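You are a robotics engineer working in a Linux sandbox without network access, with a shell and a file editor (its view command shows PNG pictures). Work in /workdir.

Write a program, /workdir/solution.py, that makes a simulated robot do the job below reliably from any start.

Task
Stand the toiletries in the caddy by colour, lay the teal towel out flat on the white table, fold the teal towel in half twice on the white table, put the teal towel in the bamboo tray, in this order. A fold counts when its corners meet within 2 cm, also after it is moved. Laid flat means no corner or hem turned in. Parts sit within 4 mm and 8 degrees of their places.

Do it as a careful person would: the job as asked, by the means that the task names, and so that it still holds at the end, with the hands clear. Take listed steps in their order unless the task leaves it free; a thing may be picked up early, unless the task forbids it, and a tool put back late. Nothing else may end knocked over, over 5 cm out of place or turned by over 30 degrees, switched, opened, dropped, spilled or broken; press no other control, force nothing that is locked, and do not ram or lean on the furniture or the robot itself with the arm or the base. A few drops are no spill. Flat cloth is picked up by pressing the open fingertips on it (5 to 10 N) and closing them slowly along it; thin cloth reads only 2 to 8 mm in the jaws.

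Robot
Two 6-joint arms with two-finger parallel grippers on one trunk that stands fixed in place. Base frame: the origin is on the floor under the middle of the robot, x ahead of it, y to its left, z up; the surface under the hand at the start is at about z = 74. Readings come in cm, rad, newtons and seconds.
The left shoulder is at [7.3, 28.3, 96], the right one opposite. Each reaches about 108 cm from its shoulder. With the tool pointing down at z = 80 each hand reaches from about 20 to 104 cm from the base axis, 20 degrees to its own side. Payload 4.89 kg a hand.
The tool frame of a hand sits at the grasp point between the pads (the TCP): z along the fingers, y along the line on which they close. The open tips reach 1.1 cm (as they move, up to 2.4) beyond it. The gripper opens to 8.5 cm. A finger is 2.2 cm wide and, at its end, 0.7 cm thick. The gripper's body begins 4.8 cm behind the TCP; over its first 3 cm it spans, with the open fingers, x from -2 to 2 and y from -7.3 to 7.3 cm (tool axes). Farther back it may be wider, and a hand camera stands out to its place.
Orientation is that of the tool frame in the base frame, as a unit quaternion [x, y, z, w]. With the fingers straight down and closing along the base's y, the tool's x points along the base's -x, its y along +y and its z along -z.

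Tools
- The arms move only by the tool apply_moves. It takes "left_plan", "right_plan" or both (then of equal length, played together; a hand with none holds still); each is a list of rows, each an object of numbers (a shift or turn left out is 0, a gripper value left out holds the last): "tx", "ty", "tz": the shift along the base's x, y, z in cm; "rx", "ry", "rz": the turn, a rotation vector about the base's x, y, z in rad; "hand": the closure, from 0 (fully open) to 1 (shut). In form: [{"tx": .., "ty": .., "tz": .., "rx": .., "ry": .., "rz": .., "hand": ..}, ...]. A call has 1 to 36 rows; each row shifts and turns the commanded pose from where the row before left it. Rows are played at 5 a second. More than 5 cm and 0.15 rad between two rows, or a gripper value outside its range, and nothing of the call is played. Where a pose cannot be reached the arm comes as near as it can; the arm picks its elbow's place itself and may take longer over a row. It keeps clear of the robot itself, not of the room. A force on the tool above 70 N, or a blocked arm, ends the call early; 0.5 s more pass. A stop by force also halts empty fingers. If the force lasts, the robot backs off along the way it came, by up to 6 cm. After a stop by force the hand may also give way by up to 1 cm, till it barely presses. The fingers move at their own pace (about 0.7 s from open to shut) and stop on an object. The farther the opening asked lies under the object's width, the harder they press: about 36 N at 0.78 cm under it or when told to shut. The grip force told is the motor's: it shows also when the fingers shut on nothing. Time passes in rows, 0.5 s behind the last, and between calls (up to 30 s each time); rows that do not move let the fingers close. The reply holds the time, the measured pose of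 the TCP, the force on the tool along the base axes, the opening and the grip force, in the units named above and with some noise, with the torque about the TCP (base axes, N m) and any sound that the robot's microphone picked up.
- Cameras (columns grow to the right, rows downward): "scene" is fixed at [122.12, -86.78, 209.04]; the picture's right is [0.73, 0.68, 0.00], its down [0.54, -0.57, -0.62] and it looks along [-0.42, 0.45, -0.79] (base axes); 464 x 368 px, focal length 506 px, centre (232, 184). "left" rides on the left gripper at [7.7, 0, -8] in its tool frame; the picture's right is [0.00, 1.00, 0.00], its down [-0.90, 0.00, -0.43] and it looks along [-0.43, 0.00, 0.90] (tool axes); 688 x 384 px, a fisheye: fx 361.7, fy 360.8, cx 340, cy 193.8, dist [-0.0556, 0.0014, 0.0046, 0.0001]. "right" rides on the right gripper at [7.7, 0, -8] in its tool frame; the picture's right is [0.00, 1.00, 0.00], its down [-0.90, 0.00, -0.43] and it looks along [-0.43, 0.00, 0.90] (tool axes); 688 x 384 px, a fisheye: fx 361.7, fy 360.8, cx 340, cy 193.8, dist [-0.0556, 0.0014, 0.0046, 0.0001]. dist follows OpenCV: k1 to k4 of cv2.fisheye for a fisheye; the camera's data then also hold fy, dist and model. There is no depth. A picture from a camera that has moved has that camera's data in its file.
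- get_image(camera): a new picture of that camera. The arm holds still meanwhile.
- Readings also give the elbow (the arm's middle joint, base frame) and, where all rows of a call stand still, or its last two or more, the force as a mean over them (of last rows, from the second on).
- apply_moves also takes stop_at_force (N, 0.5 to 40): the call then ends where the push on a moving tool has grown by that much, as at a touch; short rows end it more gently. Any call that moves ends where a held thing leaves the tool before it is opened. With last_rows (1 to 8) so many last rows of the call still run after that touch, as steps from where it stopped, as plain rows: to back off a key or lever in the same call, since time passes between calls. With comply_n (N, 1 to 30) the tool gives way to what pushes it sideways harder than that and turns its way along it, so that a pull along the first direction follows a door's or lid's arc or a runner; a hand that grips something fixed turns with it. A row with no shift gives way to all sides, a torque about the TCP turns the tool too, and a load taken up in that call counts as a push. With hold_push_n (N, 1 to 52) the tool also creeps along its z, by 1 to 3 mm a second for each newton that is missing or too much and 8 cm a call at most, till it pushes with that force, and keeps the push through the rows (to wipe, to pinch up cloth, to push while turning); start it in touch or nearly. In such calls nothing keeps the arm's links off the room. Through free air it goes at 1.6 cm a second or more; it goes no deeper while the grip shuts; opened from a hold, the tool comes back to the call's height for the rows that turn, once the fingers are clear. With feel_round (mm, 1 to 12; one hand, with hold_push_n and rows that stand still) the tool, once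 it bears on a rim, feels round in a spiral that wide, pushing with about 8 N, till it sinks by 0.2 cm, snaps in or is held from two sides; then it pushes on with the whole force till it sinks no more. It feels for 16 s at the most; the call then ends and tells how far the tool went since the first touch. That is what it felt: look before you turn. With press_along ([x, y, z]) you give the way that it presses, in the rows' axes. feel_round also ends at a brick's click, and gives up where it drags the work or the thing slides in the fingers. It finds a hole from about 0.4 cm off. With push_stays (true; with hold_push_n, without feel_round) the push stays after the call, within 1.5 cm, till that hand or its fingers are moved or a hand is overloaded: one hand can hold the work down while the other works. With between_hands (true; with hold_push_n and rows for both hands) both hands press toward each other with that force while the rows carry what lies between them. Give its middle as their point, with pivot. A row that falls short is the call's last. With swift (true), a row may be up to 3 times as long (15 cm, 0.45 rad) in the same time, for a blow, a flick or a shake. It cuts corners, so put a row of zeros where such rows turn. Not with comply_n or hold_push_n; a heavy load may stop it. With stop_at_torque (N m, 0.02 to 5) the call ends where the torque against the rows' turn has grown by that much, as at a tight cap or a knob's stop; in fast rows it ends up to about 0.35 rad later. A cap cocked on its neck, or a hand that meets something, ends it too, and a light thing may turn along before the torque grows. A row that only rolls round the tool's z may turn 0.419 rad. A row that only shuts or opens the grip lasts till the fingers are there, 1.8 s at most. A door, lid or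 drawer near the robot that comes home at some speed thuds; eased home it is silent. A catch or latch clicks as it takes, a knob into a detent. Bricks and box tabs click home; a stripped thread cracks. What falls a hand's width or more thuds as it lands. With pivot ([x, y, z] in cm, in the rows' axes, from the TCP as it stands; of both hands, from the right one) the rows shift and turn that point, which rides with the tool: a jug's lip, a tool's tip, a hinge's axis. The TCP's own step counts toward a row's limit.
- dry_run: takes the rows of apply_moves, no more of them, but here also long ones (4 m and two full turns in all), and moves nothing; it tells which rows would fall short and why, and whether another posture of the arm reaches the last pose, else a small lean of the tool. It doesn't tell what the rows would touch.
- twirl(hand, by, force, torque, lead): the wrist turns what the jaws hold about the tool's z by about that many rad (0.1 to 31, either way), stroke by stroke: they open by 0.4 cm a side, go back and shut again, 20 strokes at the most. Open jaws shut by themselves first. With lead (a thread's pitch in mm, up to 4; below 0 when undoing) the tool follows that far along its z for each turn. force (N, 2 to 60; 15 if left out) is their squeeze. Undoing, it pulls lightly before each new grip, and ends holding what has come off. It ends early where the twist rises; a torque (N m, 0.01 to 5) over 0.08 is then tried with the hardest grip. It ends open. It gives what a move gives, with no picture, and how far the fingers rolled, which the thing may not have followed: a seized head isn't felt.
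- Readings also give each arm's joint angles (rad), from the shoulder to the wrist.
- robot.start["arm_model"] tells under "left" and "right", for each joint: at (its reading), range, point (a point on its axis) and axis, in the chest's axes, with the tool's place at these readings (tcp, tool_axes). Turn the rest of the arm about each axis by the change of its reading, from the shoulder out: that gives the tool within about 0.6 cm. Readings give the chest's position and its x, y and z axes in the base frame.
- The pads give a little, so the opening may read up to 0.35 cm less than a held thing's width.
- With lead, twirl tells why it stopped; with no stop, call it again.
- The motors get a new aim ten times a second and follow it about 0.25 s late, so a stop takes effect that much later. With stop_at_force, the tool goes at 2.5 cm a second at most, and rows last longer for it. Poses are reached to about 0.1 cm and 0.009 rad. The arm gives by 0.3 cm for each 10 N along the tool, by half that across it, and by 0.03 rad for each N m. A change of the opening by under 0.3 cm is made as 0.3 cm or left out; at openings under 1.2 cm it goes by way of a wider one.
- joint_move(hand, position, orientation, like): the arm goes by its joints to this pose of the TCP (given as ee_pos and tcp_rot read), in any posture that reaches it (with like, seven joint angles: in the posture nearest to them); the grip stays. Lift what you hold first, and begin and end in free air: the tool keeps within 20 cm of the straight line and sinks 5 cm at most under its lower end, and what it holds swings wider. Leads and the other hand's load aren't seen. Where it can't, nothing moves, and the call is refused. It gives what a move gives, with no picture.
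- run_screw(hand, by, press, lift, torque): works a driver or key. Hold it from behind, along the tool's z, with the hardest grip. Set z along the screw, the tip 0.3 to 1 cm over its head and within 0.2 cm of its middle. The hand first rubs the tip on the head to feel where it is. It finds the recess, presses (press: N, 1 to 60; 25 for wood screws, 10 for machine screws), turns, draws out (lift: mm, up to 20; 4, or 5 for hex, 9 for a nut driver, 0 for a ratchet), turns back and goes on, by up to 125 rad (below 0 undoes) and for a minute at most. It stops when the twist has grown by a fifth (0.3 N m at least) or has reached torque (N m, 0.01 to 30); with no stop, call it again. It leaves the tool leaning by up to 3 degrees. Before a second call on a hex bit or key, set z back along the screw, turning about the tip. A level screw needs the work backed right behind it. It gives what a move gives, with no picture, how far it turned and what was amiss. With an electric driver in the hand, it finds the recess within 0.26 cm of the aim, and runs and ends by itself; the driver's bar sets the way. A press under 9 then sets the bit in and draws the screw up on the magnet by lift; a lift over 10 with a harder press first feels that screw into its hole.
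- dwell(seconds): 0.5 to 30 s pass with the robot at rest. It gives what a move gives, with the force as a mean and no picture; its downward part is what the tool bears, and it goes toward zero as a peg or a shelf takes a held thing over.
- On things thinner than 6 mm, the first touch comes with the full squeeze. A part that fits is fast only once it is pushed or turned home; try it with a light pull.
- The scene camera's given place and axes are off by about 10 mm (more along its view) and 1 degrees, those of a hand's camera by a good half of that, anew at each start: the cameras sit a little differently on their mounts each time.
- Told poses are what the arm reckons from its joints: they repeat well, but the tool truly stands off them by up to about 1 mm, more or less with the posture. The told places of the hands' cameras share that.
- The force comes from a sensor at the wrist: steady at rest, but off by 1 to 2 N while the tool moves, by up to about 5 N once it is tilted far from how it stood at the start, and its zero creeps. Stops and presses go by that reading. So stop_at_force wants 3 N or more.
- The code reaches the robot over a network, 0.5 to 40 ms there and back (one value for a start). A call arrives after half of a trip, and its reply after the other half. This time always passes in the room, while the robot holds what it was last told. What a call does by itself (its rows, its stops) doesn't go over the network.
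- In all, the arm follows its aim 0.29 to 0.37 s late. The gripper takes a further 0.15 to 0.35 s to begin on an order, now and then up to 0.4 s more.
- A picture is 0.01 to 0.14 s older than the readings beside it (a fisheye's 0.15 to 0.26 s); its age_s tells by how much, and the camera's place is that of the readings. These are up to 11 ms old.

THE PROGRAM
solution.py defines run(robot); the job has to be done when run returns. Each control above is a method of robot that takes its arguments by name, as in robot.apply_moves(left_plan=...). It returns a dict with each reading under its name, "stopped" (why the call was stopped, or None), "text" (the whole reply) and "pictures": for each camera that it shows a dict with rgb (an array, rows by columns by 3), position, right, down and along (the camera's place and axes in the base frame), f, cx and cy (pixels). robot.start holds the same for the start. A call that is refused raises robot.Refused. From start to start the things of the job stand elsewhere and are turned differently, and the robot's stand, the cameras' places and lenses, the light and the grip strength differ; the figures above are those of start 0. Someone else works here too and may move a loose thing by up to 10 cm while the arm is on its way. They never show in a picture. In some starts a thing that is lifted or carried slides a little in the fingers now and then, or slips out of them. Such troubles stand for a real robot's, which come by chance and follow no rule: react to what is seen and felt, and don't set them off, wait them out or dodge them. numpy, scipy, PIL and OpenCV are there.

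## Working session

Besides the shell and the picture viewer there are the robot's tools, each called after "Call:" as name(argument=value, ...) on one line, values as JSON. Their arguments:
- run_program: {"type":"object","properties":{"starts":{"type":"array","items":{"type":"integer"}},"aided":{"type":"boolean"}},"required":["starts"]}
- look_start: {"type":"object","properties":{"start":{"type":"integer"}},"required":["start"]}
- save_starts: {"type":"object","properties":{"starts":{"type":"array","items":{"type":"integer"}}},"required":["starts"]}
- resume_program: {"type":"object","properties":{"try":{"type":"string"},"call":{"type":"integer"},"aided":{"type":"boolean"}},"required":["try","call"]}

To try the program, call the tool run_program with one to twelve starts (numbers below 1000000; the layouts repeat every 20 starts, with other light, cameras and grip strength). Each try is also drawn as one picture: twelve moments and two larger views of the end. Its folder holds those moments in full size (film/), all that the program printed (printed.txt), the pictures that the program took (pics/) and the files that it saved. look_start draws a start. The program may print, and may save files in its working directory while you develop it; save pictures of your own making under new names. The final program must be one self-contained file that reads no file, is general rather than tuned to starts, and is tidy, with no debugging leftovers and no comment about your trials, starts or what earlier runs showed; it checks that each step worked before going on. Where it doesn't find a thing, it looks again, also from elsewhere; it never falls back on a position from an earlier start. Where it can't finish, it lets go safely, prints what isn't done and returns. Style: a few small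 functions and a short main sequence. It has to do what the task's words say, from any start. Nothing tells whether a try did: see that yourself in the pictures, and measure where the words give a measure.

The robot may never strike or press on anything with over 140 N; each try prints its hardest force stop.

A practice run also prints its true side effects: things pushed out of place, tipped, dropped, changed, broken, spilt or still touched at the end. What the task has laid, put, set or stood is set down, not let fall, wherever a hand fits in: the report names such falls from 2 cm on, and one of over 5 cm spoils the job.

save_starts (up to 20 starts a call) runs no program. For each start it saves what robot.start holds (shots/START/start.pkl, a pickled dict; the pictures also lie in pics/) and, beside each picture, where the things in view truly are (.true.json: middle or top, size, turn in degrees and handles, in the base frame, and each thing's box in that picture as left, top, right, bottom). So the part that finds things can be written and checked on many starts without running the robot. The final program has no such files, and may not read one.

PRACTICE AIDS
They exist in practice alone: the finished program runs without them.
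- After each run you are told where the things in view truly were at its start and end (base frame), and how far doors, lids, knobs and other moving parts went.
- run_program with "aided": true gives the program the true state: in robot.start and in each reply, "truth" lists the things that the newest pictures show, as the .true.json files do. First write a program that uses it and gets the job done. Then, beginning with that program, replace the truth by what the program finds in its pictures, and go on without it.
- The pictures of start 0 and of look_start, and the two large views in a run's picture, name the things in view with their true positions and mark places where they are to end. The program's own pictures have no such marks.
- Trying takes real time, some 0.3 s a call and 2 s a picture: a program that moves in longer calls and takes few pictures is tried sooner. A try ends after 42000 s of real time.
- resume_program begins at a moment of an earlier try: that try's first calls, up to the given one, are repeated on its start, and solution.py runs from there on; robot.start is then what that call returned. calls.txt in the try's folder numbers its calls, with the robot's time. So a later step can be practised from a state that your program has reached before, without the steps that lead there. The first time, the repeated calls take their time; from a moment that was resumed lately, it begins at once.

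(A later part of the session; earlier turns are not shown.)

```bash
cd /workdir; cat src/d_find.py src/e_items.py
```

```text
# ---------------------------------------------------------------- finding the caddy

CADDY_SIZE, CADDY_TOP, CADDY_FLOOR = (25.6, 7.2), TABLE_Z + 3.6, TABLE_Z + 0.8
SOAP = "pink"
SIZES = {SOAP: (2.2, 4.8, 6.6), "yellow": (2.8, 2.8, 8.4), "purple": (3.0, 3.0, 8.8),
         "orange": (3.2, 3.2, 9.2), "teal": (3.6, 3.6, 10.0)}
PLACES = {SOAP: 10.0, "yellow": 5.0, "purple": 0.0, "orange": -5.0, "teal": -10.0}  # along the caddy
HOLES = [(PLACES[name], size[0] + 0.2) for name, size in SIZES.items() if name != SOAP]
SLOT = (2.4, 5.0)


def caddy_pattern(xy):
    holes = in_box(xy, np.array([PLACES[SOAP], 0, 0]), SLOT)
    for place, width in HOLES:
        holes |= norm(xy - [place, 0]) < width / 2
    return 2.0 * (in_box(xy, np.zeros(3), CADDY_SIZE) & ~holes) - in_box(xy, np.zeros(3), np.add(CADDY_SIZE, 2))


def caddy_edges():
    """Points on the edges of the caddy's top, in its own axes, and the directions that lead off the wood."""
    ring = unit(np.arange(24) * np.pi / 12)
    edges = [np.c_[[place, 0] + ring * width / 2, -ring] for place, width in HOLES]
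    for middle, size, sense in (((0, 0), CADDY_SIZE, 1), ((PLACES[SOAP], 0), SLOT, -1)):
        for normal in unit(np.arange(4) * np.pi / 2).round():
            length = np.abs(normal[::-1]) @ size
            along = np.linspace(0.4 - length / 2, length / 2 - 0.4, int(2 * length ** 0.8))[:, None] * normal[::-1]
            edges.append(np.c_[middle + normal * size / 2 + along, np.tile(sense * normal, (len(along), 1))])
    return np.split(np.vstack(edges), 2, axis=1)


def on_caddy(frame, xy, z=CADDY_TOP):
    return lifted(frame[:2] + turned(xy, frame[2]), z)


def match_caddy(view, frame, reach):
    """The caddy's edge points that the view shows, the pixels where they are, and the edges' normals there."""
    points, normals = caddy_edges()
    pixels, off, along = (view.project(on_caddy(frame, points + 0.01 * step))
                          for step in (0, normals, turned(normals, np.pi / 2)))
    outward = turned(along - pixels, np.pi / 2) / norm(along - pixels)[:, None]
    outward *= np.sign((outward * (off - pixels)).sum(1))[:, None]
    found, good = match_edges(view, "wood", pixels, outward, reach)
    return points[good], found[good], outward[good]


def fit_caddy(views, frame, mount=None, reaches=(10, 4, 2)):
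    """Fit the caddy's place, and the camera's mount if one is given, to the edges in the views.

    Returns the place, the mount, and for each view the number of edge points that fit.
    """
    def misses(x):
        if mount is not None:
            for view in views:
                view.remount(x[3:])
        return [((view.project(on_caddy(x[:3], points)) - found) * outward).sum(1)
                for view, (points, found, outward) in zip(views, matches)]

    x = first = np.r_[frame, [] if mount is None else mount]
    spread = np.array([3, 3, 0.3, 0.5, 0.5, 0.5, 0.01, 0.01, 0.01])[:len(x)]
    for reach in reaches:
        matches = [match_caddy(view, x[:3], reach) for view in views]
        x = fit(lambda x: np.concatenate(misses(x)), x, first, spread, reach / 4)
    return x[:3], x[3:], [(np.abs(m) < 1.5).sum() for m in misses(x)]


def find_caddy(room, views):
    """The caddy's middle and the direction of its slot, roughly, or None."""
    score, frame = find_shape(room, views, "wood", CADDY_TOP, caddy_pattern, np.radians(np.arange(0, 360, 4)), reach=16)
    return frame if score > 0.25 else None


# ---------------------------------------------------------------- finding the toiletries

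class Item:
    """A toiletry, named by its colour, with the middle of its foot and its own axes as columns."""

    seated = False

    def __init__(self, name, foot, axes):
        self.name, self.foot, self.axes, self.size = name, np.asarray(foot, float), axes, np.array(SIZES[name])

    def at(self, points):
        return self.foot + np.asarray(points) @ self.axes.T

    def middle(self):
        return self.at([0, 0, self.size[2] / 2])

    def stands(self):
        return self.axes[2, 2] > 0.9

    def corners(self):
        """Points that span its coloured part, in its own axes."""
        width, _, height = self.size
        if self.name == SOAP:
            return np.array(list(itertools.product((-0.5, 0.5), (-0.5, 0.5), (0, 1)))) * self.size
        rings = ((width / 2, 0), (width / 2, 0.68 * height), (1.0, 0.82 * height))
        return np.vstack([lifted(radius * unit(np.arange(32) * np.pi / 16), z) for radius, z in rings])

    def shifted(self, x):
        """The item moved over the table by x and y, and turned about its middle."""
        turn = Rotation.from_euler("z", x[2]).as_matrix()
        return Item(self.name, self.middle() + lifted(x[:2], 0) + turn @ (self.foot - self.middle()), turn @ self.axes)

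    def posts(self):
        long = max((0, 1), key=lambda k: self.size[k]) if self.stands() else 2
        radius, top = self.size[0] / 2, self.at(self.corners())[:, 2].max()
        reach = max(self.size[long] / 2 - radius, 0) * self.axes[:2, long]
        xy = self.middle()[:2] + np.outer((-1, 0, 1), reach)
        if self.stands():
            return lifted(lifted(xy, radius * (1.3 if self.name == SOAP else 1)), self.at([0, 0, self.size[2]])[2])
        return lifted(lifted(xy, self.size[1] * 0.6), top)


def outline(view, item):
    """Points on the item's outline in the view: in its own axes, their pixels, and the outward normals."""
    corners = item.corners()
    seen = (item.at(corners) - view.position) @ view.axes.T
    hull = cv2.convexHull(np.float32(seen[:, :2] / np.maximum(seen[:, 2:], 1)), returnPoints=False)[:, 0]
    ring = corners[np.r_[hull, hull[0]]]
    run = np.r_[0, norm(np.diff(view.project(item.at(ring)), axis=0)).cumsum()]
    points = np.stack([np.interp(np.linspace(0, run[-1], 90, endpoint=False), run, c) for c in ring.T], 1)
    pixels = view.project(item.at(points))
    outward = turned(np.roll(pixels, -1, 0) - np.roll(pixels, 1, 0), -np.pi / 2)
    return points, pixels, outward / (norm(outward)[:, None] + 1e-9)


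def fit_item(views, item, reaches=(14, 8, 4, 2)):
    """Fit a resting item to its outlines. Returns it and how well it explains the views, from 0 to 1."""
    def misses(x):
        return np.concatenate([((view.project(item.shifted(x).at(points)) - found) * outward).sum(1)
                               for view, points, found, outward in matches])

    x, spread = np.zeros(3), np.array([3, 3, 0.5 if item.name == SOAP or not item.stands() else 0.001])
    for reach in reaches:
        matches, spill = [], []
        for view in views:
            points, pixels, outward = outline(view, item.shifted(x))
            found, good = match_edges(view, item.name, pixels, outward, reach)
            matches.append((view, points[good], found[good], outward[good]))
            spill.append(pick(view.colour(item.name), (pixels + 4 * outward)[None]))
        x = fit(misses, x, 0, spread, reach / 3, 3)
    return item.shifted(x), (np.abs(misses(x)) < 1.6).sum() / np.size(spill) - np.mean(spill)


def resting_guesses(view, name, pixels):
    """The ways in which an item might stand or lie so as to show in these pixels."""
    width, depth, height = SIZES[name]
    xy = view.on_plane(pixels.mean(0), TABLE_Z + (0.5 if name == SOAP else 0.42) * height)[:2]
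    for yaw in np.arange(6 if name == SOAP else 1) * np.pi / 6:
        yield Item(name, [*xy, TABLE_Z], Rotation.from_euler("z", yaw).as_matrix())
    for roll, thick in ((0, width), (np.pi / 2, depth))[:2 if name == SOAP else 1]:
        flat = view.on_plane(pixels, TABLE_Z + thick / 2)
        long = np.linalg.eigh(np.cov(flat[:, :2].T))[1][:, 1]
        vivid = np.cov(flat[:, :2] @ long, view.saturation[tuple(pixels[:, ::-1].astype(int).T)])[0, 1]
        for sense in (np.sign(vivid),) if name == SOAP else (1, -1):  # the soap is pale toward its foot
            axes = Rotation.from_euler("zyz", [roll, np.pi / 2, heading(sense * long)]).as_matrix()
            yield Item(name, flat.mean(0) - (0.5 if name == SOAP else 0.38) * height * axes[:, 2], axes)


def find_item(room, view, name):
    """The toiletry of this colour on the table as the view shows it, or None, and how well it fits."""
    mask = (view.colour(name) * view.clear > 0.5).astype(np.uint8)
    mask = cv2.morphologyEx(cv2.morphologyEx(mask, cv2.MORPH_OPEN, np.ones((3, 3))), cv2.MORPH_CLOSE, np.ones((9, 9)))
    count, labels, stats, middles = cv2.connectedComponentsWithStats(mask)
    spots = view.on_plane(middles, TABLE_Z + 3)
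    areas = stats[:, 4] * (norm(spots - view.position) / view.picture["f"]) ** 2
    likely = on_table(room, spots, -1) & (areas > 3) & (areas < 70) & ~in_box(spots, room.caddy, CADDY_SIZE)
    best = None, 0.3
    for label in [k for k in np.argsort(-areas) if k and likely[k]][:3]:
        for guess in resting_guesses(view, name, np.argwhere(labels == label)[:, ::-1].astype(float)):
            item, score = fit_item([view], guess)
            score -= 0.0 if item.stands() else 0.08
            if score > best[1] and not in_box(item.middle(), room.caddy, np.add(CADDY_SIZE, 1)):
                best = item, score
    return best


# ---------------------------------------------------------------- getting to know the room

ASIDE = {LEFT: [56, 27, 110, 0, 0], RIGHT: [50, -33, 108, 0, 0]}
GRIP_HEIGHT = 4.2    # the fingertips, above a toiletry's foot


def survey(arms):
    """Find the table and what is on it, and learn how the hand cameras truly sit."""
    room = arms.room
    views = [View(arms.robot.start["pictures"][hand]) for hand in BOTH]
    for x, y, pitch in ((46, 23, 0.6), (58, 24, 0.3), (50, 16, 0.0), (42, 20, 0.3)):
        arms.move({hand: [[x, y * SIDE[hand], 108, 0, pitch]] for hand in BOTH})
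        views += [arms.look(hand) for hand in BOTH]
        find_table(room, views)
        find_vase(room, views)
        room.tray, room.caddy = find_tray(room, views), find_caddy(room, views[::2])
        if len(views) > 4 and room.tray is not None and room.caddy is not None:
            break
    else:
        raise Trouble("the tray or the caddy is not to be seen")
    calibrate(arms, RIGHT, ((45, 1.2, 0, 0), (30, 1.6, 0, 6), (32, 0, 0.44, -5), (35, -1.6, 0.7, 0)))
    arms.travel({RIGHT: ASIDE[RIGHT]})
    views = views[::2] + calibrate(arms, LEFT, ((38, 0, 0.44, 0), (25, 2.0, 0.44, 7), (25, 0, 0.2, -7),
                                                (25, -0.8, 0, 7), (25, -2.0, 0.44, -7)))
    for view in views:
        view.remount(arms.mount[LEFT])
    for name in SIZES:
        remember(room, name, max((find_item(room, view, name) for view in views), key=lambda found: found[1])[0])


def calibrate(arms, hand, stands):
    """Look at the caddy from these distances, yaws, pitches and offsets, and fit the camera's mount."""
    room = arms.room
    if hand == RIGHT:
        arms.travel({LEFT: [66, 28, 112, 0, 0]})
    for _ in range(3):
        views = [arms.inspect(hand, on_caddy(room.caddy, [0, 0]) + aside * lifted(unit(yaw + np.pi / 2), 0),
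                              distance, yaw, pitch) for distance, yaw, pitch, aside in stands]
        frame = find_caddy(room, views[-2:])
        frame, mount, counts = fit_caddy(views, room.caddy if frame is None else frame, np.zeros(6), (20, 10, 4, 2))
        log("cal", hand, mount[:3], np.degrees(mount[3:]), counts, caddy_error(frame))  #D
        if max(counts) > 90:
            set_caddy(room, frame)
        if sorted(counts)[1] > 90:
            arms.mount[hand] = mount
            return views
    raise Trouble(f"the {hand} camera does not get a good look at the caddy")


def set_caddy(room, frame):
    room.caddy = frame
    room.posts["caddy"] = box_posts(frame, CADDY_SIZE, CADDY_TOP, 1.8)
    for name, item in room.items.items():
        if item.seated:
            remember(room, name, seat(room, name))


def remember(room, name, item):
    room.items.pop(name, None) if item is None else room.items.update({name: item})
    room.posts[name] = np.zeros((0, 4)) if item is None else item.posts()


def seat(room, name):
    """The toiletry as it stands in its own place in the caddy."""
    item = Item(name, on_caddy(room.caddy, [PLACES[name], 0], CADDY_FLOOR),
                Rotation.from_euler("z", room.caddy[2]).as_matrix())
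    item.seated = True
    return item


def track_caddy(arms, view):
    """Correct the caddy's place by this view, or look for it anew. Returns whether it was where expected."""
    room = arms.room
    frame, _, (count,) = fit_caddy([view], room.caddy, reaches=(6, 3, 2))
    log("   caddy", count, caddy_error(frame))  #D
    if count >= 40:
        set_caddy(room, frame)
        return True
    for yaw in (0, 1.2, -1.2):
        view = arms.inspect(LEFT, on_caddy(room.caddy, [0, 0]), 40, yaw, 0.2, floor=CRUISE_Z + 3)
        frame = find_caddy(room, [view])
        if frame is not None:
            frame, _, (count,) = fit_caddy([view], frame)
            if count >= 50:
                there = norm(frame - room.caddy) < 0.5
                set_caddy(room, frame)
                return there
    raise Trouble("the caddy is not to be seen")


def locate(arms, name):
    """Find a toiletry on the table and fix its place from two sides: where it was last seen, else anywhere."""
    room = arms.room
    spots = [[x, y] for y in (0.8, 0.55, 0.25) for x in (0.25, 0.7)] * TABLE_SIZE + room.low
    stands = [(lifted(spot, TABLE_Z), 42, 0) for spot in spots]
    if name in room.items:
        stands = [(room.items[name].middle(), distance, yaw) for distance, yaw in ((23, 0.7), (38, -0.5))] + stands
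    for point, distance, yaw in stands:
        views = [arms.inspect(LEFT, point, distance, yaw, -0.1)]
        item = find_item(room, views[0], name)[0]
        for turn in (-1.5, 1.5, -0.7):
            if item is None:
                break
            views.append(arms.inspect(LEFT, item.middle(), 22, yaw + turn, -0.1))
            again = find_item(room, views[-1], name)[0]
            for guess in (again, item) if again else (item,):
                both, score = fit_item(views[-2:], guess, (6, 4, 2))
                log("   both", round(score, 2), both.stands(), item_error(both))  #D
                if score > 0.42 and (both.stands() or again and not (item.stands() or again.stands())):
                    remember(room, name, both)
                    return both
            item = again or item
    raise Trouble(f"the {name} toiletry is not to be seen")


# ---------------------------------------------------------------- standing the toiletries in the caddy

def way_down(arms, item, poses, widths):
    """For each pose that grips this item, the clearance on the way down to it with these openings."""
    but = (item.name, "caddy") if item.seated else (item.name,)
    return np.array([min(arms.room.clearance(LEFT, [raised(pose, up) for up in (0, 3, 7, 13)], width, but).min(), 1.6)
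                     for pose, width in zip(poses, np.broadcast_to(widths, len(poses)))])


def upright_grips(item, pitch):
    """Poses that grip a standing item at this pitch, and the width that each holds."""
    step = np.pi / 2 if item.name == SOAP else np.pi / 12
    yaws = np.arange(-np.pi, np.pi, step) + heading(item.axes[:, 0]) % step * (item.name == SOAP)
    across = np.abs(np.sin(yaws - heading(item.axes[:, 0]))) > 0.7
    return (np.array([[*item.at([0, 0, GRIP_HEIGHT]), yaw, pitch] for yaw in yaws]),
            np.where(across, item.size[0], item.size[1]))


def plan_grip(arms, item, pitches=(0, 0.2, 0.4, -0.2, 0.6, -0.4)):
    """The best way to take a standing item and put it in its place: clearance, both poses and the width held."""
    best, goal = None, seat(arms.room, item.name)
    for pitch in pitches:
        (takes, widths), (puts, put_widths) = upright_grips(item, pitch), upright_grips(goal, pitch)
        take_gaps, put_gaps = way_down(arms, item, takes, widths + 2.2), way_down(arms, goal, puts, put_widths + 1.0)
        gaps = np.minimum.outer(take_gaps, put_gaps) - 9 * np.not_equal.outer(widths, put_widths)
        turns = np.abs(np.subtract.outer(takes[:, 3], puts[:, 3])) + np.abs(takes[:, 3:4]) + np.abs(puts[:, 3])
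        scores = gaps + 0.2 * np.add.outer(take_gaps, put_gaps) - 0.8 * abs(pitch) - 0.04 * turns + 0.2 * put_widths
        i, j = np.unravel_index(scores.argmax(), scores.shape)
        if best is None or scores[i, j] > best[0]:
            best = scores[i, j], gaps[i, j], takes[i], puts[j], widths[i]
    return best[1:]


def holds(arms, width):
    return abs(arms.width(LEFT) - width + 0.1) < 0.45


def let_go(arms, width):
    """Open a little, so that the item can right itself between the fingers, and rise."""
    arms.grip([LEFT], [width + 0.3] * 3 + [width + 1.0])
    arms.move({LEFT: [at_height(arms.pose[LEFT], max(CRUISE_Z, arms.pose[LEFT][2]))]}, step=2.0)


def take(arms, item, pose, width):
    """Grip the item, if a last look finds it still in its place. Returns whether it is held."""
    opening = min(width + 2.2, OPEN)
    arms.travel({LEFT: raised(pose, 9)}, width=opening)
    seen, score = fit_item([arms.look(LEFT)], item, (8, 4, 2))
    log("   over", round(score, 2), item_error(seen))  #D
    if score < 0.12 or norm(seen.middle() - item.middle()) > 0.7:
        return False
    if not arms.move({LEFT: [pose]}, step=1.5, stop_at_force=5):
        arms.grip([LEFT], np.linspace(width + 1.4, width - 0.8, 6))
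        log("   grip", arms.width(LEFT), width)  #D
        if holds(arms, width):
            return True
    let_go(arms, opening - 1.0)
    return False


def set_down(arms, pose, width):
    """Stand the held item on the table by this pose, feeling for the table."""
    arms.travel({LEFT: raised(pose, 3)}, step=2.5)
    if holds(arms, width):
        arms.move({LEFT: [raised(pose, -1)]}, step=0.2, stop_at_force=4)
    let_go(arms, width)


def rim_contact(arms):
    """Press the held item lightly on what stops it, and tell from the torque where on its foot that is."""
    loads = []
    for by in (-0.13, 0.55):
        arms.move({LEFT: [raised(arms.pose[LEFT], by)]})
        arms.reply = arms.robot.dwell(seconds=0.5)
        loads.append(np.r_[arms.force(LEFT), arms.reply["left_ft_torque"]])
    force, torque = np.split(loads[0] - loads[1], 2)
    foot = TIP * tool_axes(arms.pose[LEFT])[:, 2] - GRIP_HEIGHT * UP
    log("      load", force, torque)  #D
    return np.cross(UP, 100 * torque - np.cross(foot, force))[:2] / max(force[2], 1) * (force[2] > 1)


def ease_in(arms, name, pose, width):
    """Lower the item into its hole; where it meets the rim, lift it and shift away from there."""
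    rim = pose[2] + CADDY_TOP - CADDY_FLOOR
    pose, last = raised(pose, -0.5), np.zeros(2)
    for _ in range(14):
        arms.move({LEFT: [at_height(pose, arms.pose[LEFT][2])]})
        arms.move({LEFT: [pose]}, step=0.15, stop_at_force=4)
        log("   down", round(arms.pose[LEFT][2] - rim, 2), truth_offset(name))  #D
        if not holds(arms, width):
            return False
        if arms.pose[LEFT][2] < rim - 1.0:
            arms.grip([LEFT], [width - 0.8] * 3, hold_push_n=4, press_along=[0, 0, -1])
            return True
        contact = turned(rim_contact(arms), -arms.room.caddy[2]) / SIZES[name][:2]
        away = -contact / (norm(contact) + 1e-6)
        log("      away", away, contact)  #D
        pose[:2] += turned(away * (0.17 if away @ last > 0.7 else 0.1), arms.room.caddy[2])
        last = away
    arms.move({LEFT: [at_height(arms.pose[LEFT], CRUISE_Z)]}, step=2.0)
    return False


def stow(arms, item):
    """Take a standing item to its place in the caddy. Returns whether it went home."""
    room, name = arms.room, item.name
    gap, pose, put, width = plan_grip(arms, item)
    log(name, item_error(item), "gap", round(gap, 2), pose, put, width)  #D
    if not take(arms, item, pose, width):
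        return False
    before = room.caddy
    arms.travel({LEFT: at_height(put, CRUISE_Z)}, step=2.2)
    for above in (5.0, 1.3):
        if holds(arms, width) and track_caddy(arms, arms.look(LEFT)):
            put = np.r_[seat(room, name).at([0, 0, GRIP_HEIGHT]), put[3] + wrap(room.caddy[2] - before[2]), put[4]]
            before = room.caddy
            arms.move({LEFT: [at_height(put, CRUISE_Z)]} if arms.pose[LEFT][2] > CRUISE_Z - 1 else
                      {LEFT: [at_height(put, arms.pose[LEFT][2])]}, step=2.2)
            arms.move({LEFT: [at_height(put, CADDY_TOP + GRIP_HEIGHT + above)]}, step=1.0, stop_at_force=5)
        else:
            break
    else:
        if ease_in(arms, name, put, width):
            let_go(arms, width)
            return True
    set_down(arms, pose, width) if holds(arms, width) else let_go(arms, width)
    return False


def stand_up(arms, item):
    """Take a lying item by a slanted grip, swing it upright, and stand it on a free spot."""
    room, width, plans = arms.room, item.size[1 if abs(item.axes[2, 0]) > 0.7 else 0], []
    spots = grid([35, -5], [80, 35], 7).reshape(-1, 2)
    spots = spots[room.free_gap(spots) > 8]
    for lean, sense in itertools.product((0.8, 0.6, 0.4), (1, -1)):
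        point = item.at([0, 0, GRIP_HEIGHT - 0.8])
        pose = np.r_[point[:2], max(TABLE_Z + 0.5 + lean * 0.8, point[2] - 0.6),
                     wrap(heading(sense * item.axes[:, 2])), sense * lean]
        puts = np.array([[*xy, TABLE_Z + GRIP_HEIGHT - 0.8, yaw, sense * (lean - np.pi / 2)]
                         for xy in spots for yaw in np.arange(-3, 3.1, 0.5)])
        gaps = np.min([room.clearance(LEFT, raised(puts, up), width + 1, [item.name]) for up in (0, 14)], 0)
        put = puts[np.argmax(np.minimum(gaps, 3) - 0.02 * norm(puts[:, :2] - point[:2]) - 0.1 * abs(puts[:, 3] - pose[3]))]
        plans.append((min(way_down(arms, item, [pose], width + 2.2)[0], gaps.max()), pose, put))
    gap, pose, put = max(plans, key=lambda plan: plan[0])
    log(item.name, "lies", item_error(item), "gap", round(gap, 2), pose, put)  #D
    if take(arms, item, pose, width):
        set_down(arms, put, width)
        remember(room, item.name, Item(item.name, lifted(put[:2], TABLE_Z), np.eye(3)))


def is_seated(arms, name):
    """Whether the item's colour shows where it would stand, from two sides."""
    item = seat(arms.room, name)
    for turn in (np.pi / 2, -np.pi / 2):
        view = arms.inspect(LEFT, item.middle(), 24, wrap(arms.room.caddy[2] + turn), 0.0)
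        if not track_caddy(arms, view):
            return is_seated(arms, name)
        seen, score = fit_item([view], seat(arms.room, name), (4, 2))
        log("   seated", round(score, 2), seen.foot - item.foot, truth_offset(name))  #D
        if score > 0.1 and norm(seen.foot - seat(arms.room, name).foot) < 0.6:
            return True
    return False


def stand_toiletries(arms):
    room = arms.room
    for _ in range(len(SIZES) + 8):
        left = [name for name in SIZES if name not in room.items or not room.items[name].seated]
        if not left:
            return
        name = max(left, key=lambda name: name in room.items and min(plan_grip(arms, room.items[name])[0], 1.0))
        item = locate(arms, name)
        if not item.stands():
            stand_up(arms, item)
        elif stow(arms, item):
            remember(room, name, seat(room, name))
            if not is_seated(arms, name):
                remember(room, name, None)
    raise Trouble("the toiletries would not all go into the caddy")
```

```bash
cd /workdir; cat src/f_towel.py src/g_cloth.py
```

```text
# ---------------------------------------------------------------- seeing the towel

TOWEL = np.array([27.5, 41.0])
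CLOTH_Z = TABLE_Z + 0.4
CELL = 0.2
WATCHING = {LEFT: [52, 17, 114, 0, 0.35], RIGHT: [66, -17, 112, 0, 0.2]}


def table_view(arms, camera, view=None):
    """A picture in which all that the other arm and the tall things cover counts as not seen."""
    view = view or arms.look(camera)
    posts = np.vstack(list(arms.room.posts.values()))
    posts = posts[posts[:, 3] > TABLE_Z + 3]
    balls = [np.c_[posts[:, :2], TABLE_Z + share * (posts[:, 3] - TABLE_Z - posts[:, 2] / 2), posts[:, 2] * 1.2]
             for share in (0.4, 0.6, 0.8, 1)]
    balls += [part[0] + [0, 0, 0, 1.5] for hand in BOTH
              for part in arm_shape(hand, arms.pose[hand], OPEN)[hand == camera:2]]
    for *middle, radius in np.vstack(balls):
        if (middle - view.position) @ view.axes[2] > 0:
            size = 1.1 * view.picture["f"] * radius / norm(middle - view.position)
            cv2.circle(view.clear, view.project(middle).astype(int).tolist(), int(size) + 1, 0, -1)
    return view


class Cloth:
    """The towel as it shows from above: the cells that it covers, its outline (anticlockwise) and its corners."""

    def __init__(self, room, views):
        self.origin = room.low - 5
        points = lifted(grid(self.origin, room.high + 5, CELL), CLOTH_Z)
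        votes = weights = best = 0
        for view in views:
            rays = view.position - points
            sight = view.sample(view.clear, points) * rays[..., 2] / norm(rays)
            weight = sight ** 6 / norm(rays) ** 2
            votes, weights = votes + weight * view.sample(view.colour("teal"), points), weights + weight
            best = np.maximum(best, sight)
        covered = ndimage.gaussian_filter(votes / (weights + 1e-12), 1) > 0.5
        covered = cv2.morphologyEx(covered.astype(np.uint8), cv2.MORPH_OPEN, np.ones((3, 3)))
        lines = cv2.findContours(covered, cv2.RETR_EXTERNAL, cv2.CHAIN_APPROX_NONE)[0]
        line = max(lines, key=cv2.contourArea, default=np.zeros((1, 1, 2), np.int32))
        self.area = cv2.contourArea(line) * CELL ** 2
        self.mask = cv2.drawContours(0 * covered, [line], 0, 1, -1)
        self.sight = ndimage.minimum_filter(best, 9)[line[:, 0, 1], line[:, 0, 0]]
        self.outline = ndimage.gaussian_filter1d(self.origin + CELL * line[:, 0, ::-1], 1, axis=0, mode="wrap")
        self.middle = self.origin + CELL * np.argwhere(self.mask).mean(0)
        back, ahead = (np.roll(self.outline, steps, 0) - self.outline for steps in (14, -14))
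        self.angles = (heading(back) - heading(ahead)) % (2 * np.pi)
        self.inward = unit(heading(ahead) + self.angles / 2)
        self.corners = np.nonzero((self.angles == ndimage.minimum_filter1d(self.angles, 25, mode="wrap"))
                                  & (self.angles < 2.4))[0]

    def between(self, first, last):
        """The outline from one of its points on to another."""
        return np.roll(self.outline, -first, 0)[:(last - first) % len(self.outline) + 1]

    def bulge(self, first, last):
        """How far the outline strays from the straight line between two of its points."""
        part = self.between(first, last) - self.outline[first]
        return np.abs(turned(part, -heading(part[-1]))[:, 1]).max()

    def rectangle(self):
        """The four corners, if the outline has just four straight sides that meet squarely; else None."""
        four = np.sort(sorted(self.corners, key=lambda k: self.angles[k])[:4])
        if len(four) < 4 or max(self.bulge(a, b) for a, b in zip(four, np.roll(four, -1))) > 1.3:
            return None
        corners = self.outline[four] - 0.25 * self.inward[four]
        directions = heading(np.roll(corners, -1, 0) - corners)
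        square = np.abs(wrap(directions - np.roll(directions, 1) - np.pi / 2)).max() < 0.16
        return corners if square and np.abs(self.angles[four] - np.pi / 2).max() < 0.45 else None

    def drift(self, view, xy):
        """How far the cloth round xy lies from where it was seen, and the area that does not match even so."""
        first = np.round((xy - self.origin) / CELL).astype(int)
        points = self.origin + CELL * (first + grid([-60, -60], [61, 61], 1))
        seen = evidence([view], "teal", lifted(points, CLOTH_Z)).astype(np.float32)
        known = np.pad(self.mask, 68)[first[0]:first[0] + 137, first[1]:first[1] + 137]
        fits = cv2.matchTemplate(2 * known.astype(np.float32) - 1, seen, cv2.TM_CCORR)
        shifts = -CELL * grid([-8, -8], [9, 9], 1)
        misses = (np.abs(seen).sum() - fits) / 2 * CELL ** 2 + 0.8 * norm(shifts)
        return shifts.reshape(-1, 2)[misses.argmin()], misses.min()


def see_towel(arms):
    """Look the table over from above, till the whole outline of the towel has been seen steeply."""
    room = arms.room
    arms.travel(WATCHING, width=OPEN)
    views = [table_view(arms, hand) for hand in BOTH]
    spots = list(room.low + TABLE_SIZE * [[0.25, 0.25], [0.25, 0.7], [0.7, 0.25], [0.7, 0.7]])
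    for _ in range(7):
        cloth = Cloth(room, views)
        log("   cloth", len(views), round(cloth.area), round(cloth.sight.min(), 2))  #D
        if cloth.area > 100 and cloth.sight.min() > 0.75:
            break
        spot = cloth.outline[cloth.sight.argmin()] if cloth.area > 100 or not spots else spots.pop(0)
        hand = LEFT if spot[1] > 0 else RIGHT
        views.append(table_view(arms, hand, arms.inspect(hand, lifted(spot, TABLE_Z), 42 + len(views), 0, 0.3)))
    if cloth.area < 100:
        raise Trouble("the towel is not to be seen")
    return cloth


def sides(corners):
    return norm(np.roll(corners, -1, 0) - corners)


# ---------------------------------------------------------------- holding cloth

PINCH = 4.6          # the opening with which the fingertips are set on the cloth
LOW = TABLE_Z + 0.9  # fingertips that hold cloth just off the table
HOVER = TABLE_Z + 9


def way_gaps(arms, hand, ways, width=PINCH):
    """The least clearance along each of many ways."""
    return arms.room.clearance(hand, ways.reshape(-1, 5), width).reshape(ways.shape[:2]).min(1)


def variants(points, yaw):
    """Ways that take the fingertips through these points, with the hand turned by half turns and leaning."""
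    return np.array([lifted(lifted(points, wrap(yaw, np.pi) + flip * np.pi), pitch)
                     for flip in (0, 1, -1) for pitch in (0, 0.15, -0.15, 0.3, -0.3)])


def assign(arms, grips, choices=BOTH):
    """Give each grip, an array of ways to choose from, a hand and a way. Returns their merit and the ways, if clear."""
    best = -np.inf, None
    for hands in itertools.permutations(choices, len(grips)):
        short = []
        for hand, ways in zip(hands, grips):
            gaps = np.minimum(way_gaps(arms, hand, ways), 2.0)
            costs = 4 * np.abs(ways[:, 0, 4]) + 0.15 * np.abs(ways[:, :, 3]).max(1)
            costs += 0.004 * norm(ways[:, :, :2] - [20, 42 * SIDE[hand]]).max(1)
            short.append([(gaps[k], costs[k], ways[k]) for k in np.argsort(costs) if gaps[k] > 0.3])
        for choice in itertools.product(*short):
            gaps, costs, ways = zip(*choice)
            ways, gap = dict(zip(hands, ways)), min(gaps)
            if gap - sum(costs) > best[0]:
                gap = min(gap, arms_gap(*(ways.get(hand, ASIDE[hand]) for hand in BOTH), PINCH).min() - 0.5)
            if gap > 0.3 and gap - sum(costs) > best[0]:
                best = gap - sum(costs), ways
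    return best


def pinch(arms, cloth, poses, opening=PINCH, force=7, leeway=25):
    """Press the open fingertips on the cloth and close them slowly along it, if it still lies as it was seen.

    Returns whether all of these hands then hold it.
    """
    hands = list(poses)
    arms.travel({hand: at_height(poses[hand], HOVER) if hand in poses else ASIDE[hand] for hand in BOTH},
                floor=HOVER + 3, width=opening)
    drifts = [cloth.drift(table_view(arms, hand), poses[hand][:2]) for hand in hands]
    log("   drift", drifts)  #D
    if max(miss for _, miss in drifts) > leeway:
        return False
    for hand, (shift, _) in zip(hands, drifts):
        pose = poses[hand] + np.r_[shift, 0, 0, 0]
        arms.move({hand: [at_height(pose, HOVER - 2)]})
        arms.move({hand: [at_height(pose, TABLE_Z + 0.7)]}, step=0.5, stop_at_force=4)
    closing = [opening] * 3 + list(np.linspace(opening, 0, int(2 * opening) + 1)) + [0]
    arms.grip(hands, closing, hold_push_n=force, press_along=[0, 0, -1])
    log("   pinch", {hand: (arms.pose[hand], arms.width(hand)) for hand in hands})  #D
    if not arms.reply["stopped"]:
        arms.move({hand: [raised(arms.pose[hand], 1.5)] for hand in hands}, step=0.8)
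        if holds_cloth(arms, hands):
            return True
    release(arms, hands)
    return False


def holds_cloth(arms, hands):
    return all(0.12 < arms.width(hand) < 3 for hand in hands)


def release(arms, hands, smooth=True, opening=PINCH + 0.6):
    """Open and rise; to smooth the pinched fold out, the fingertips bear lightly on it as they part."""
    if smooth:
        arms.grip(hands, [0] * 4 + list(np.linspace(1.2, opening, 6)), hold_push_n=3, press_along=[0, 0, -1])
    arms.grip(hands, [opening] if smooth else np.linspace(1.2, opening, 6))
    arms.move({hand: [raised(arms.pose[hand], up) for up in (1, 3, 9)] for hand in hands}, step=2.0)


def stretch(arms, most=2.5):
    """Draw the hands apart till the cloth between them is taut."""
    apart = np.r_[unit(heading(arms.pose[LEFT] - arms.pose[RIGHT])), 0, 0, 0]
    span = norm((arms.pose[LEFT] - arms.pose[RIGHT])[:2])  #D
    arms.move({hand: [arms.pose[hand] + most * SIDE[hand] * apart] for hand in BOTH}, step=0.12, stop_at_force=4)
    log("   stretch", span, norm((arms.pose[LEFT] - arms.pose[RIGHT])[:2]), (arms.force(RIGHT) - arms.force(LEFT)) @ apart[:3] / 2, arms.reply["stopped"])  #D


# ---------------------------------------------------------------- laying the towel out

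def free_stretches(room, hang, breadth):
    """Rows of start, direction, extra pull and merit, for drawing hanging cloth out over the table."""
    starts = grid(room.low + 3, room.high, 2.5).reshape(-1, 2)
    starts = starts[(room.free_gap(starts) > 4) & (starts[:, 0] < 85) & (np.abs(starts[:, 1]) < 40)]
    angles, found = np.arange(-np.pi, np.pi, np.pi / 12), []
    for extra in (10, 5, 1):
        swept = grid([-1, -0.5], [hang + extra + 4.1, 0.51], np.array([(hang + extra + 5) / 10, 1 / 8]))
        swept = np.array([turned(swept.reshape(-1, 2) * [1, breadth], angle) for angle in angles])
        gaps = room.free_gap(starts[:, None, None] + swept).min(2)
        i, j = np.nonzero(gaps > 1)
        middles = starts[i] + (extra + hang / 2) * unit(angles[j])
        merit = np.minimum(gaps[i, j], 4) + 0.1 * extra - 0.08 * norm(middles - [56, -3])
        found.append(np.c_[starts[i], angles[j], np.full(len(i), extra), merit])
    return np.vstack(found)


def drawing_ways(poses, options, hang, heights):
    """Ways, by option and hand, that lift the cloth, bring it over the start, turning as one, and draw it out.

    The fingertips' heights are those after the lift, over the start, and at the end.
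    """
    going, drawing = np.array([0, 1 / 3, 2 / 3, 1, 1, 1]), np.array([0, 0, 0, 0, 0.5, 1])
    here, starts, turns = poses[:, :2].mean(0), options[:, None, :2], going * options[:, 5:]
    pulls = (hang + options[:, 3:4]) * unit(options[:, 2])
    middles = here + going[:, None] * (starts - here) + drawing[:, None] * pulls[:, None]
    z = np.interp(going + drawing, [0, 1, 2], heights)
    ways = [lifted(lifted(lifted(middles + norm(pose[:2] - here) * unit(heading(pose[:2] - here) + turns), z),
                          pose[3] + turns), pose[4] * (1 - going)) for pose in poses]
    return np.stack(ways, 1)


def plan_drawing(arms, poses, options, facing, period, hang, heights):
    """The ways for the best of these stretches that the hands can follow from their poses, or None.

    Without turning, the hands would have to draw toward facing, give or take period.
    """
    room, hands, leaning = arms.room, list(poses), np.array([0, 1 / 3, 2 / 3, 1, 0.5, 0])
    turns = wrap(options[:, 2] - facing, period)
    options = np.c_[options, turns][np.argsort(0.5 * np.abs(turns) - options[:, 4])][:4000]
    for first in range(0, len(options), 100):
        ways = drawing_ways(np.array(list(poses.values())), options[first:first + 100], hang, heights)
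        under = np.linspace(ways[:, 0, 1:3, :2], ways[:, -1, 1:3, :2], 5, axis=1).reshape(len(ways), 10, 2)
        clear = room.post_gap(lifted(lifted(under, TABLE_Z + 7), 3)) > 1
        for k, hand in enumerate(hands):
            leans = np.array([ways[:, k] + lean * np.outer(leaning, [0, 0, 0, 0, 1]) for lean in (0, 0.6, -0.6)])
            gaps = np.minimum(way_gaps(arms, hand, leans.reshape(-1, 6, 5), 1).reshape(3, -1), [[2], [1.9], [1.9]])
            ways[:, k] = leans[gaps.argmax(0), np.arange(len(ways))]
            clear &= gaps.max(0) > 1
        for way in ways[clear][:8]:
            if arms.clearance(dict(zip(hands, way)), 1, ASIDE) > 0.3:
                return dict(zip(hands, way))
    return None


def holds_to_try(cloth, let_go_at, tries):
    """Where to take the towel up next, best first: the corners, the length that will hang, and its breadth.

    Best is a straight edge as long as one of the towel's own, by both of its ends. Failing that, the two
    ends of a diagonal, or else a single tip: from either, the towel falls open further.
    """
    found = []
    doubt = {k: 3 * max(cloth.angles[k] - 1.75, 0) + 1.5 * max(1.3 - cloth.angles[k], 0)
             + 1.5 * (norm(let_go_at - cloth.outline[k]) < 7).any() for k in cloth.corners}
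    for a, b in itertools.permutations(cloth.corners, 2):
        length, bulge = norm(cloth.outline[a] - cloth.outline[b]), cloth.bulge(a, b)
        for edge, other in (TOWEL, TOWEL[::-1]):
            if -3.5 < length - edge < 1.5 and bulge < 3 and cloth.area > 380:
                found.append((10 - doubt[a] - doubt[b] - bulge - 0.6 * abs(length - edge), (a, b), other - 3, edge))
        if a < b and length > norm(TOWEL) - 5 and tries % 4 != 3:
            found.append((4.5 - 0.5 * (doubt[a] + doubt[b]) - 0.3 * abs(length - norm(TOWEL)), (a, b), 24, length))
    for k in cloth.corners:
        far = norm(let_go_at - cloth.outline[k]).min() if len(let_go_at) else norm(cloth.outline[k] - cloth.middle)
        found.append((0.03 * far - 1 - 0.5 * abs(cloth.angles[k] - 1.5), (k,), norm(TOWEL) - 3, 18))
    log("   holds", [(round(f[0], 1), [cloth.outline[k].round(0).tolist() for k in f[1]]) for f in sorted(found, reverse=True)[:4]])  #D
    return [hold[1:] for hold in sorted(found, reverse=True)]


def plan_spread(arms, cloth, holds):
    """The pinching poses and the ways on from there for the first of these holds that the hands can manage."""
    for corners, hang, breadth in holds:
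        points = [cloth.outline[k] + (1.9 + max(1.5 - cloth.angles[k], 0)) * cloth.inward[k] for k in corners]
        yaw = heading(points[1] - points[0] if len(points) == 2 else cloth.inward[corners[0]])
        ways = assign(arms, [variants([[*xy, z] for z in (LOW, HOVER, LOW + 12)], yaw) for xy in points])[1]
        if ways:
            poses = {hand: way[0] for hand, way in ways.items()}
            facing = yaw - np.pi / 2 * (len(points) - 1)
            ways = plan_drawing(arms, poses, free_stretches(arms.room, hang, breadth), facing,
                                2 * np.pi if breadth in TOWEL else np.pi, hang, (LOW + 12, LOW + hang + 1.5, LOW))
        log("   plan", np.round(points, 1).tolist(), hang, ways and {h: w[[0, 3, 5]].round(1).tolist() for h, w in ways.items()})  #D
        if ways:
            return poses, ways
    raise Trouble("there is no way to take the towel up")


def spread(arms, cloth, let_go_at, tries):
    """Take the towel up and draw it out over the table once. Returns where the hands let go of it."""
    poses, ways = plan_spread(arms, cloth, holds_to_try(cloth, let_go_at, tries))
    hands = list(ways)
    if not pinch(arms, cloth, poses, leeway=25 if cloth.area > 450 else 50):
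        return let_go_at
    arms.move({hand: ways[hand][:4] for hand in hands}, step=3.0)
    if len(hands) == 2 and holds_cloth(arms, hands):
        stretch(arms)
    arms.robot.dwell(seconds=1.5)
    arms.move({hand: ways[hand][4:] + np.r_[(arms.pose[hand] - ways[hand][3])[:2], 0, 0, 0] for hand in hands}, step=2.5)
    log("   widths", [arms.width(hand) for hand in hands])  #D
    release(arms, hands)
    return np.array([arms.pose[hand][:2] for hand in hands])
```

```bash
cd /workdir; cat dev/main_x3.py dev/dbg.py; ls runs
```

```text
def which():
    c = _S['T']['caddy']['centre']
    return int(np.argmin([norm(np.subtract(c[:2], p)) for p in _CADDIES]))
def tlog(tag, cloth=None):
    t = _S['T']['teal towel']; r = cloth and cloth.rectangle()
    log(tag, towel_truth().tolist(), t['lies_open'], t['top_z'], cloth and round(cloth.area), None if r is None else sides(r))
def plan_fold(arms, corners, length, two, inset, reach, peak):
    plans = []
    for k in range(4):
        a, b, c, d = np.roll(corners, -k, 0)
        if abs(norm(c - b) - length) > 4: continue
        u, e = unit(heading(c + d - a - b)), unit(heading(b - a))
        ends = [(a + 1.5 * e, d + 1.5 * e), (b - 1.5 * e, c - 1.5 * e)] if two else [((a + b) / 2, (c + d) / 2)]
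        grips = []
        for p, q in ends:
            p, q = p + inset * u, q - reach * u
            s = np.array([0, 0.03, 0.25, 0.45, 0.55, 0.75, 0.9, 1])
            z = LOW + 0.4 * s + np.minimum(2 * peak * np.minimum(s, 1 - s) * norm(q - p) + 1.5 * (s > 0) * (s < 0.4), 99)
            grips.append(variants(lifted(p + s[:, None] * (q - p), z), heading(e)))
        plans.append((*assign(arms, grips), u))
    log('   fold plans', [round(p[0], 1) for p in plans])
    return max(plans, key=lambda p: p[0])[1:]
def fold(arms, cloth, corners, length, two, inset, opening, force):
    ways, u = plan_fold(arms, corners, length, two, inset, inset + opening / 2 - 0.5, 0.45)
    if ways is None and two: log('   one hand instead'); ways, u = plan_fold(arms, corners, length, False, inset, inset + opening / 2 - 0.5, 0.45)
    if ways is None: return None
    hands = list(ways); C0 = towel_truth()
    if not pinch(arms, cloth, {h: ways[h][0] for h in hands}, opening, force): return False
    arms.move({h: ways[h][2:5] for h in hands}, step=2.5); arms.look(hands[0], 0.5); tlog('   mid')
    arms.move({h: ways[h][5:] for h in hands}, step=1.5); arms.look(hands[0], 0.5); tlog('   down'); log('   at', [arms.pose[h] for h in hands], [arms.width(h) for h in hands])
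    release(arms, hands, False, opening + 0.6); arms.look(hands[0], 0.5)
    C = towel_truth(); R = lambda v: turned(v[..., :2], -heading(u)).round(1).tolist()
    order = np.argsort(C0[:, :2] @ u); base = C0[order[-1]]
    log('   moved', R(C - C0), 'now', R(C - base), 'z', C[:, 2])
    return u
def to_tray(arms, cloth, corners, opens, inset, opening, force, smooth):
    room = arms.room; k = int(sides(corners).argmax()); along = unit(heading(corners[(k + 1) % 4] - corners[k])); length = sides(corners)[[k, k - 2]].mean()
    u = max(opens, key=lambda u: abs(u @ along)); along *= np.sign(u @ along)
    p = corners.mean(0) + (length / 2 - inset) * along; hang = length - inset - opening / 2 + 0.5
    options = np.array([[*(room.tray[:2] - (length / 2 + 1) * unit(a) + dy * unit(a + np.pi / 2)), a, 1, -abs(dy)] for a in room.tray[2] + np.array([0, np.pi]) for dy in (0, 1.5, -1.5)])
    for way in variants([[*p, LOW]], heading(along) + np.pi / 2)[::5]:
        if way_gaps(arms, RIGHT, way[None])[0] > 0.3:
            ways = plan_drawing(arms, {RIGHT: way[0]}, options, heading(along), 2 * np.pi, hang, (LOW + hang + 4, LOW + hang + 4, LOW + 1.0))
            if ways: break
    else: log('no tray plan'); return None
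    log('   tray plan', ways[RIGHT].round(1).tolist())
    if not pinch(arms, cloth, {RIGHT: way[0]}, opening, force): return False
    w = ways[RIGHT]
    arms.move({RIGHT: w[:1]}, step=2.0); arms.look(RIGHT, 0.5); tlog('   lifted')
    arms.move({RIGHT: w[1:4]}, step=2.5); arms.robot.dwell(seconds=1.5)
    arms.move({RIGHT: [raised(w[3], -3), *w[4:]]}, step=1.5); arms.look(RIGHT, 0.5); tlog('   down')
    release(arms, [RIGHT], smooth, opening + 0.4)
    return True
def box(cloth):
    r = cloth.rectangle()
    if r is None:
        log('   not a rectangle', [(cloth.outline[k].round(1).tolist(), round(cloth.angles[k], 2)) for k in cloth.corners])
        r = cv2.boxPoints(cv2.minAreaRect(cloth.outline.astype(np.float32))).astype(float)
    return r
def run(robot):
    arms = Arms(robot, Room()); room = arms.room
    survey(arms); n = which()
    try: stand_toiletries(arms)
    except Trouble as e: log('TROUBLE', e)
    let_go_at = np.zeros((0, 2))
    for tries in range(8):
        cloth = see_towel(arms); tlog('SEEN', cloth); r = cloth.rectangle()
        if r is not None and (np.sort(sides(r)) > np.repeat(TOWEL, 2) - 1.0).all(): break
        let_go_at = spread(arms, cloth, let_go_at, tries)
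    else: return
    Y = n % 2; inset, opening = [(1.0, 3.4), (1.5, 4.6), (2.3, 3.4)][n // 2 % 3]; opens = []
    log('STYLE', 'XY'[Y], inset, opening)
    for f, (length, two) in enumerate([(TOWEL[0], True), (TOWEL[1], False)] if Y else [(TOWEL[1], True), (TOWEL[0], True)]):
        for _ in range(3):
            u = fold(arms, cloth, box(cloth), length, two, inset, opening, 7)
            cloth = see_towel(arms); tlog(f'FOLD{f + 1}', cloth)
            if u is not False: break
        if u is None or u is False: return
        opens.append(u)
    for _ in range(3):
        done = to_tray(arms, cloth, box(cloth), opens, *[(1.5, 4.6, 7), (2.0, 6.0, 9)][n // 6 % 2], n // 2 % 2)
        cloth = see_towel(arms); tlog('TRAY', cloth)
        if done is not False: break


# ---- dev only
import time as _time, traceback as _tb
np.set_printoptions(precision=2, suppress=True, linewidth=220)
_NAMES = {'teal': 'shampoo miniature', 'orange': 'shower gel miniature', 'purple': 'lotion miniature', 'yellow': 'after-sun miniature', 'pink': 'wrapped soap'}
_S = {'T': {}, 't': 0, 'n': 0, 't0': _time.time(), 'pic': 0}
class _Spy:
    def __init__(s, r):
        s._r = r; s.start = r.start; s.Refused = r.Refused; s._note(r.start)
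    def _note(s, rep):
        if isinstance(rep, dict):
            _S['t'] = rep.get('time', _S['t'])
            for t in rep.get('truth') or []: _S['T'].setdefault(t['name'], {}).update(t)
    def __getattr__(s, k):
        f = getattr(s._r, k)
        def g(*a, **kw):
            rep = f(*a, **kw); _S['n'] += 1; s._note(rep)
            if k == 'apply_moves' and rep.get('stopped') and 'stop_at_force' not in kw: log('!! stopped', rep['stopped'])
            return rep
        return g
def log(*a):
    with open('log.txt', 'a') as f: print(f"{_S['n']}/{_S['t']:.0f}", *[(np.round(x, 2) if isinstance(x, float) else [int(v) for v in x] if isinstance(x, list) and x and isinstance(x[0], np.integer) else x) for x in a], file=f)
def caddy_error(c):
    t = _S['T'].get('caddy')
    return t and np.r_[c[:2] - t['centre'][:2], np.degrees(wrap(c[2] - np.radians(t['yaw'])))]
def item_error(it):
    t = _S['T'].get(_NAMES[it.name])
    return t and (str(np.round(it.middle() - t['centre'], 2)) + (f" tilt{t['tilt']}" if t['tilt'] else ''))
def truth_offset(name):
    t, c = _S['T'].get(_NAMES[name]), _S['T'].get('caddy')
    return t and c and (np.r_[turned(np.subtract(t['centre'][:2], c['centre'][:2]), -np.radians(c['yaw'])) - [PLACES[name], 0], t['foot_top_z'][0] - 74], t['tilt'], (t['yaw'] - c['yaw']) % 180 if name == 'pink' else '')
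def towel_truth():
    t = _S['T'].get('teal towel')
    return t and np.array(t['own_corners'])
_run = run
def run(robot):
    try: _run(_Spy(robot))
    except Exception: log(_tb.format_exc()); print('EXC', _tb.format_exc()[-300:])
    log('wall', round(_time.time() - _S['t0']))
002_start1
003_start0
004_start0
005_start0
005_start12
005_start4
006_start0
006_start1
006_start10
006_start11
006_start2
006_start3
006_start4
006_start5
006_start6
006_start7
006_start8
006_start9
007_start0
007_start1
007_start10
007_start11
007_start2
007_start3
007_start4
007_start5
007_start6
007_start7
007_start8
007_start9
008_start0
008_start1
008_start10
008_start2
008_start3
008_start4
008_start5
008_start6
008_start7
008_start8
009_start6
010_start1
011_start10
011_start11
011_start12
011_start13
011_start14
011_start15
011_start16
011_start17
011_start18
011_start19
011_start8
011_start9
```

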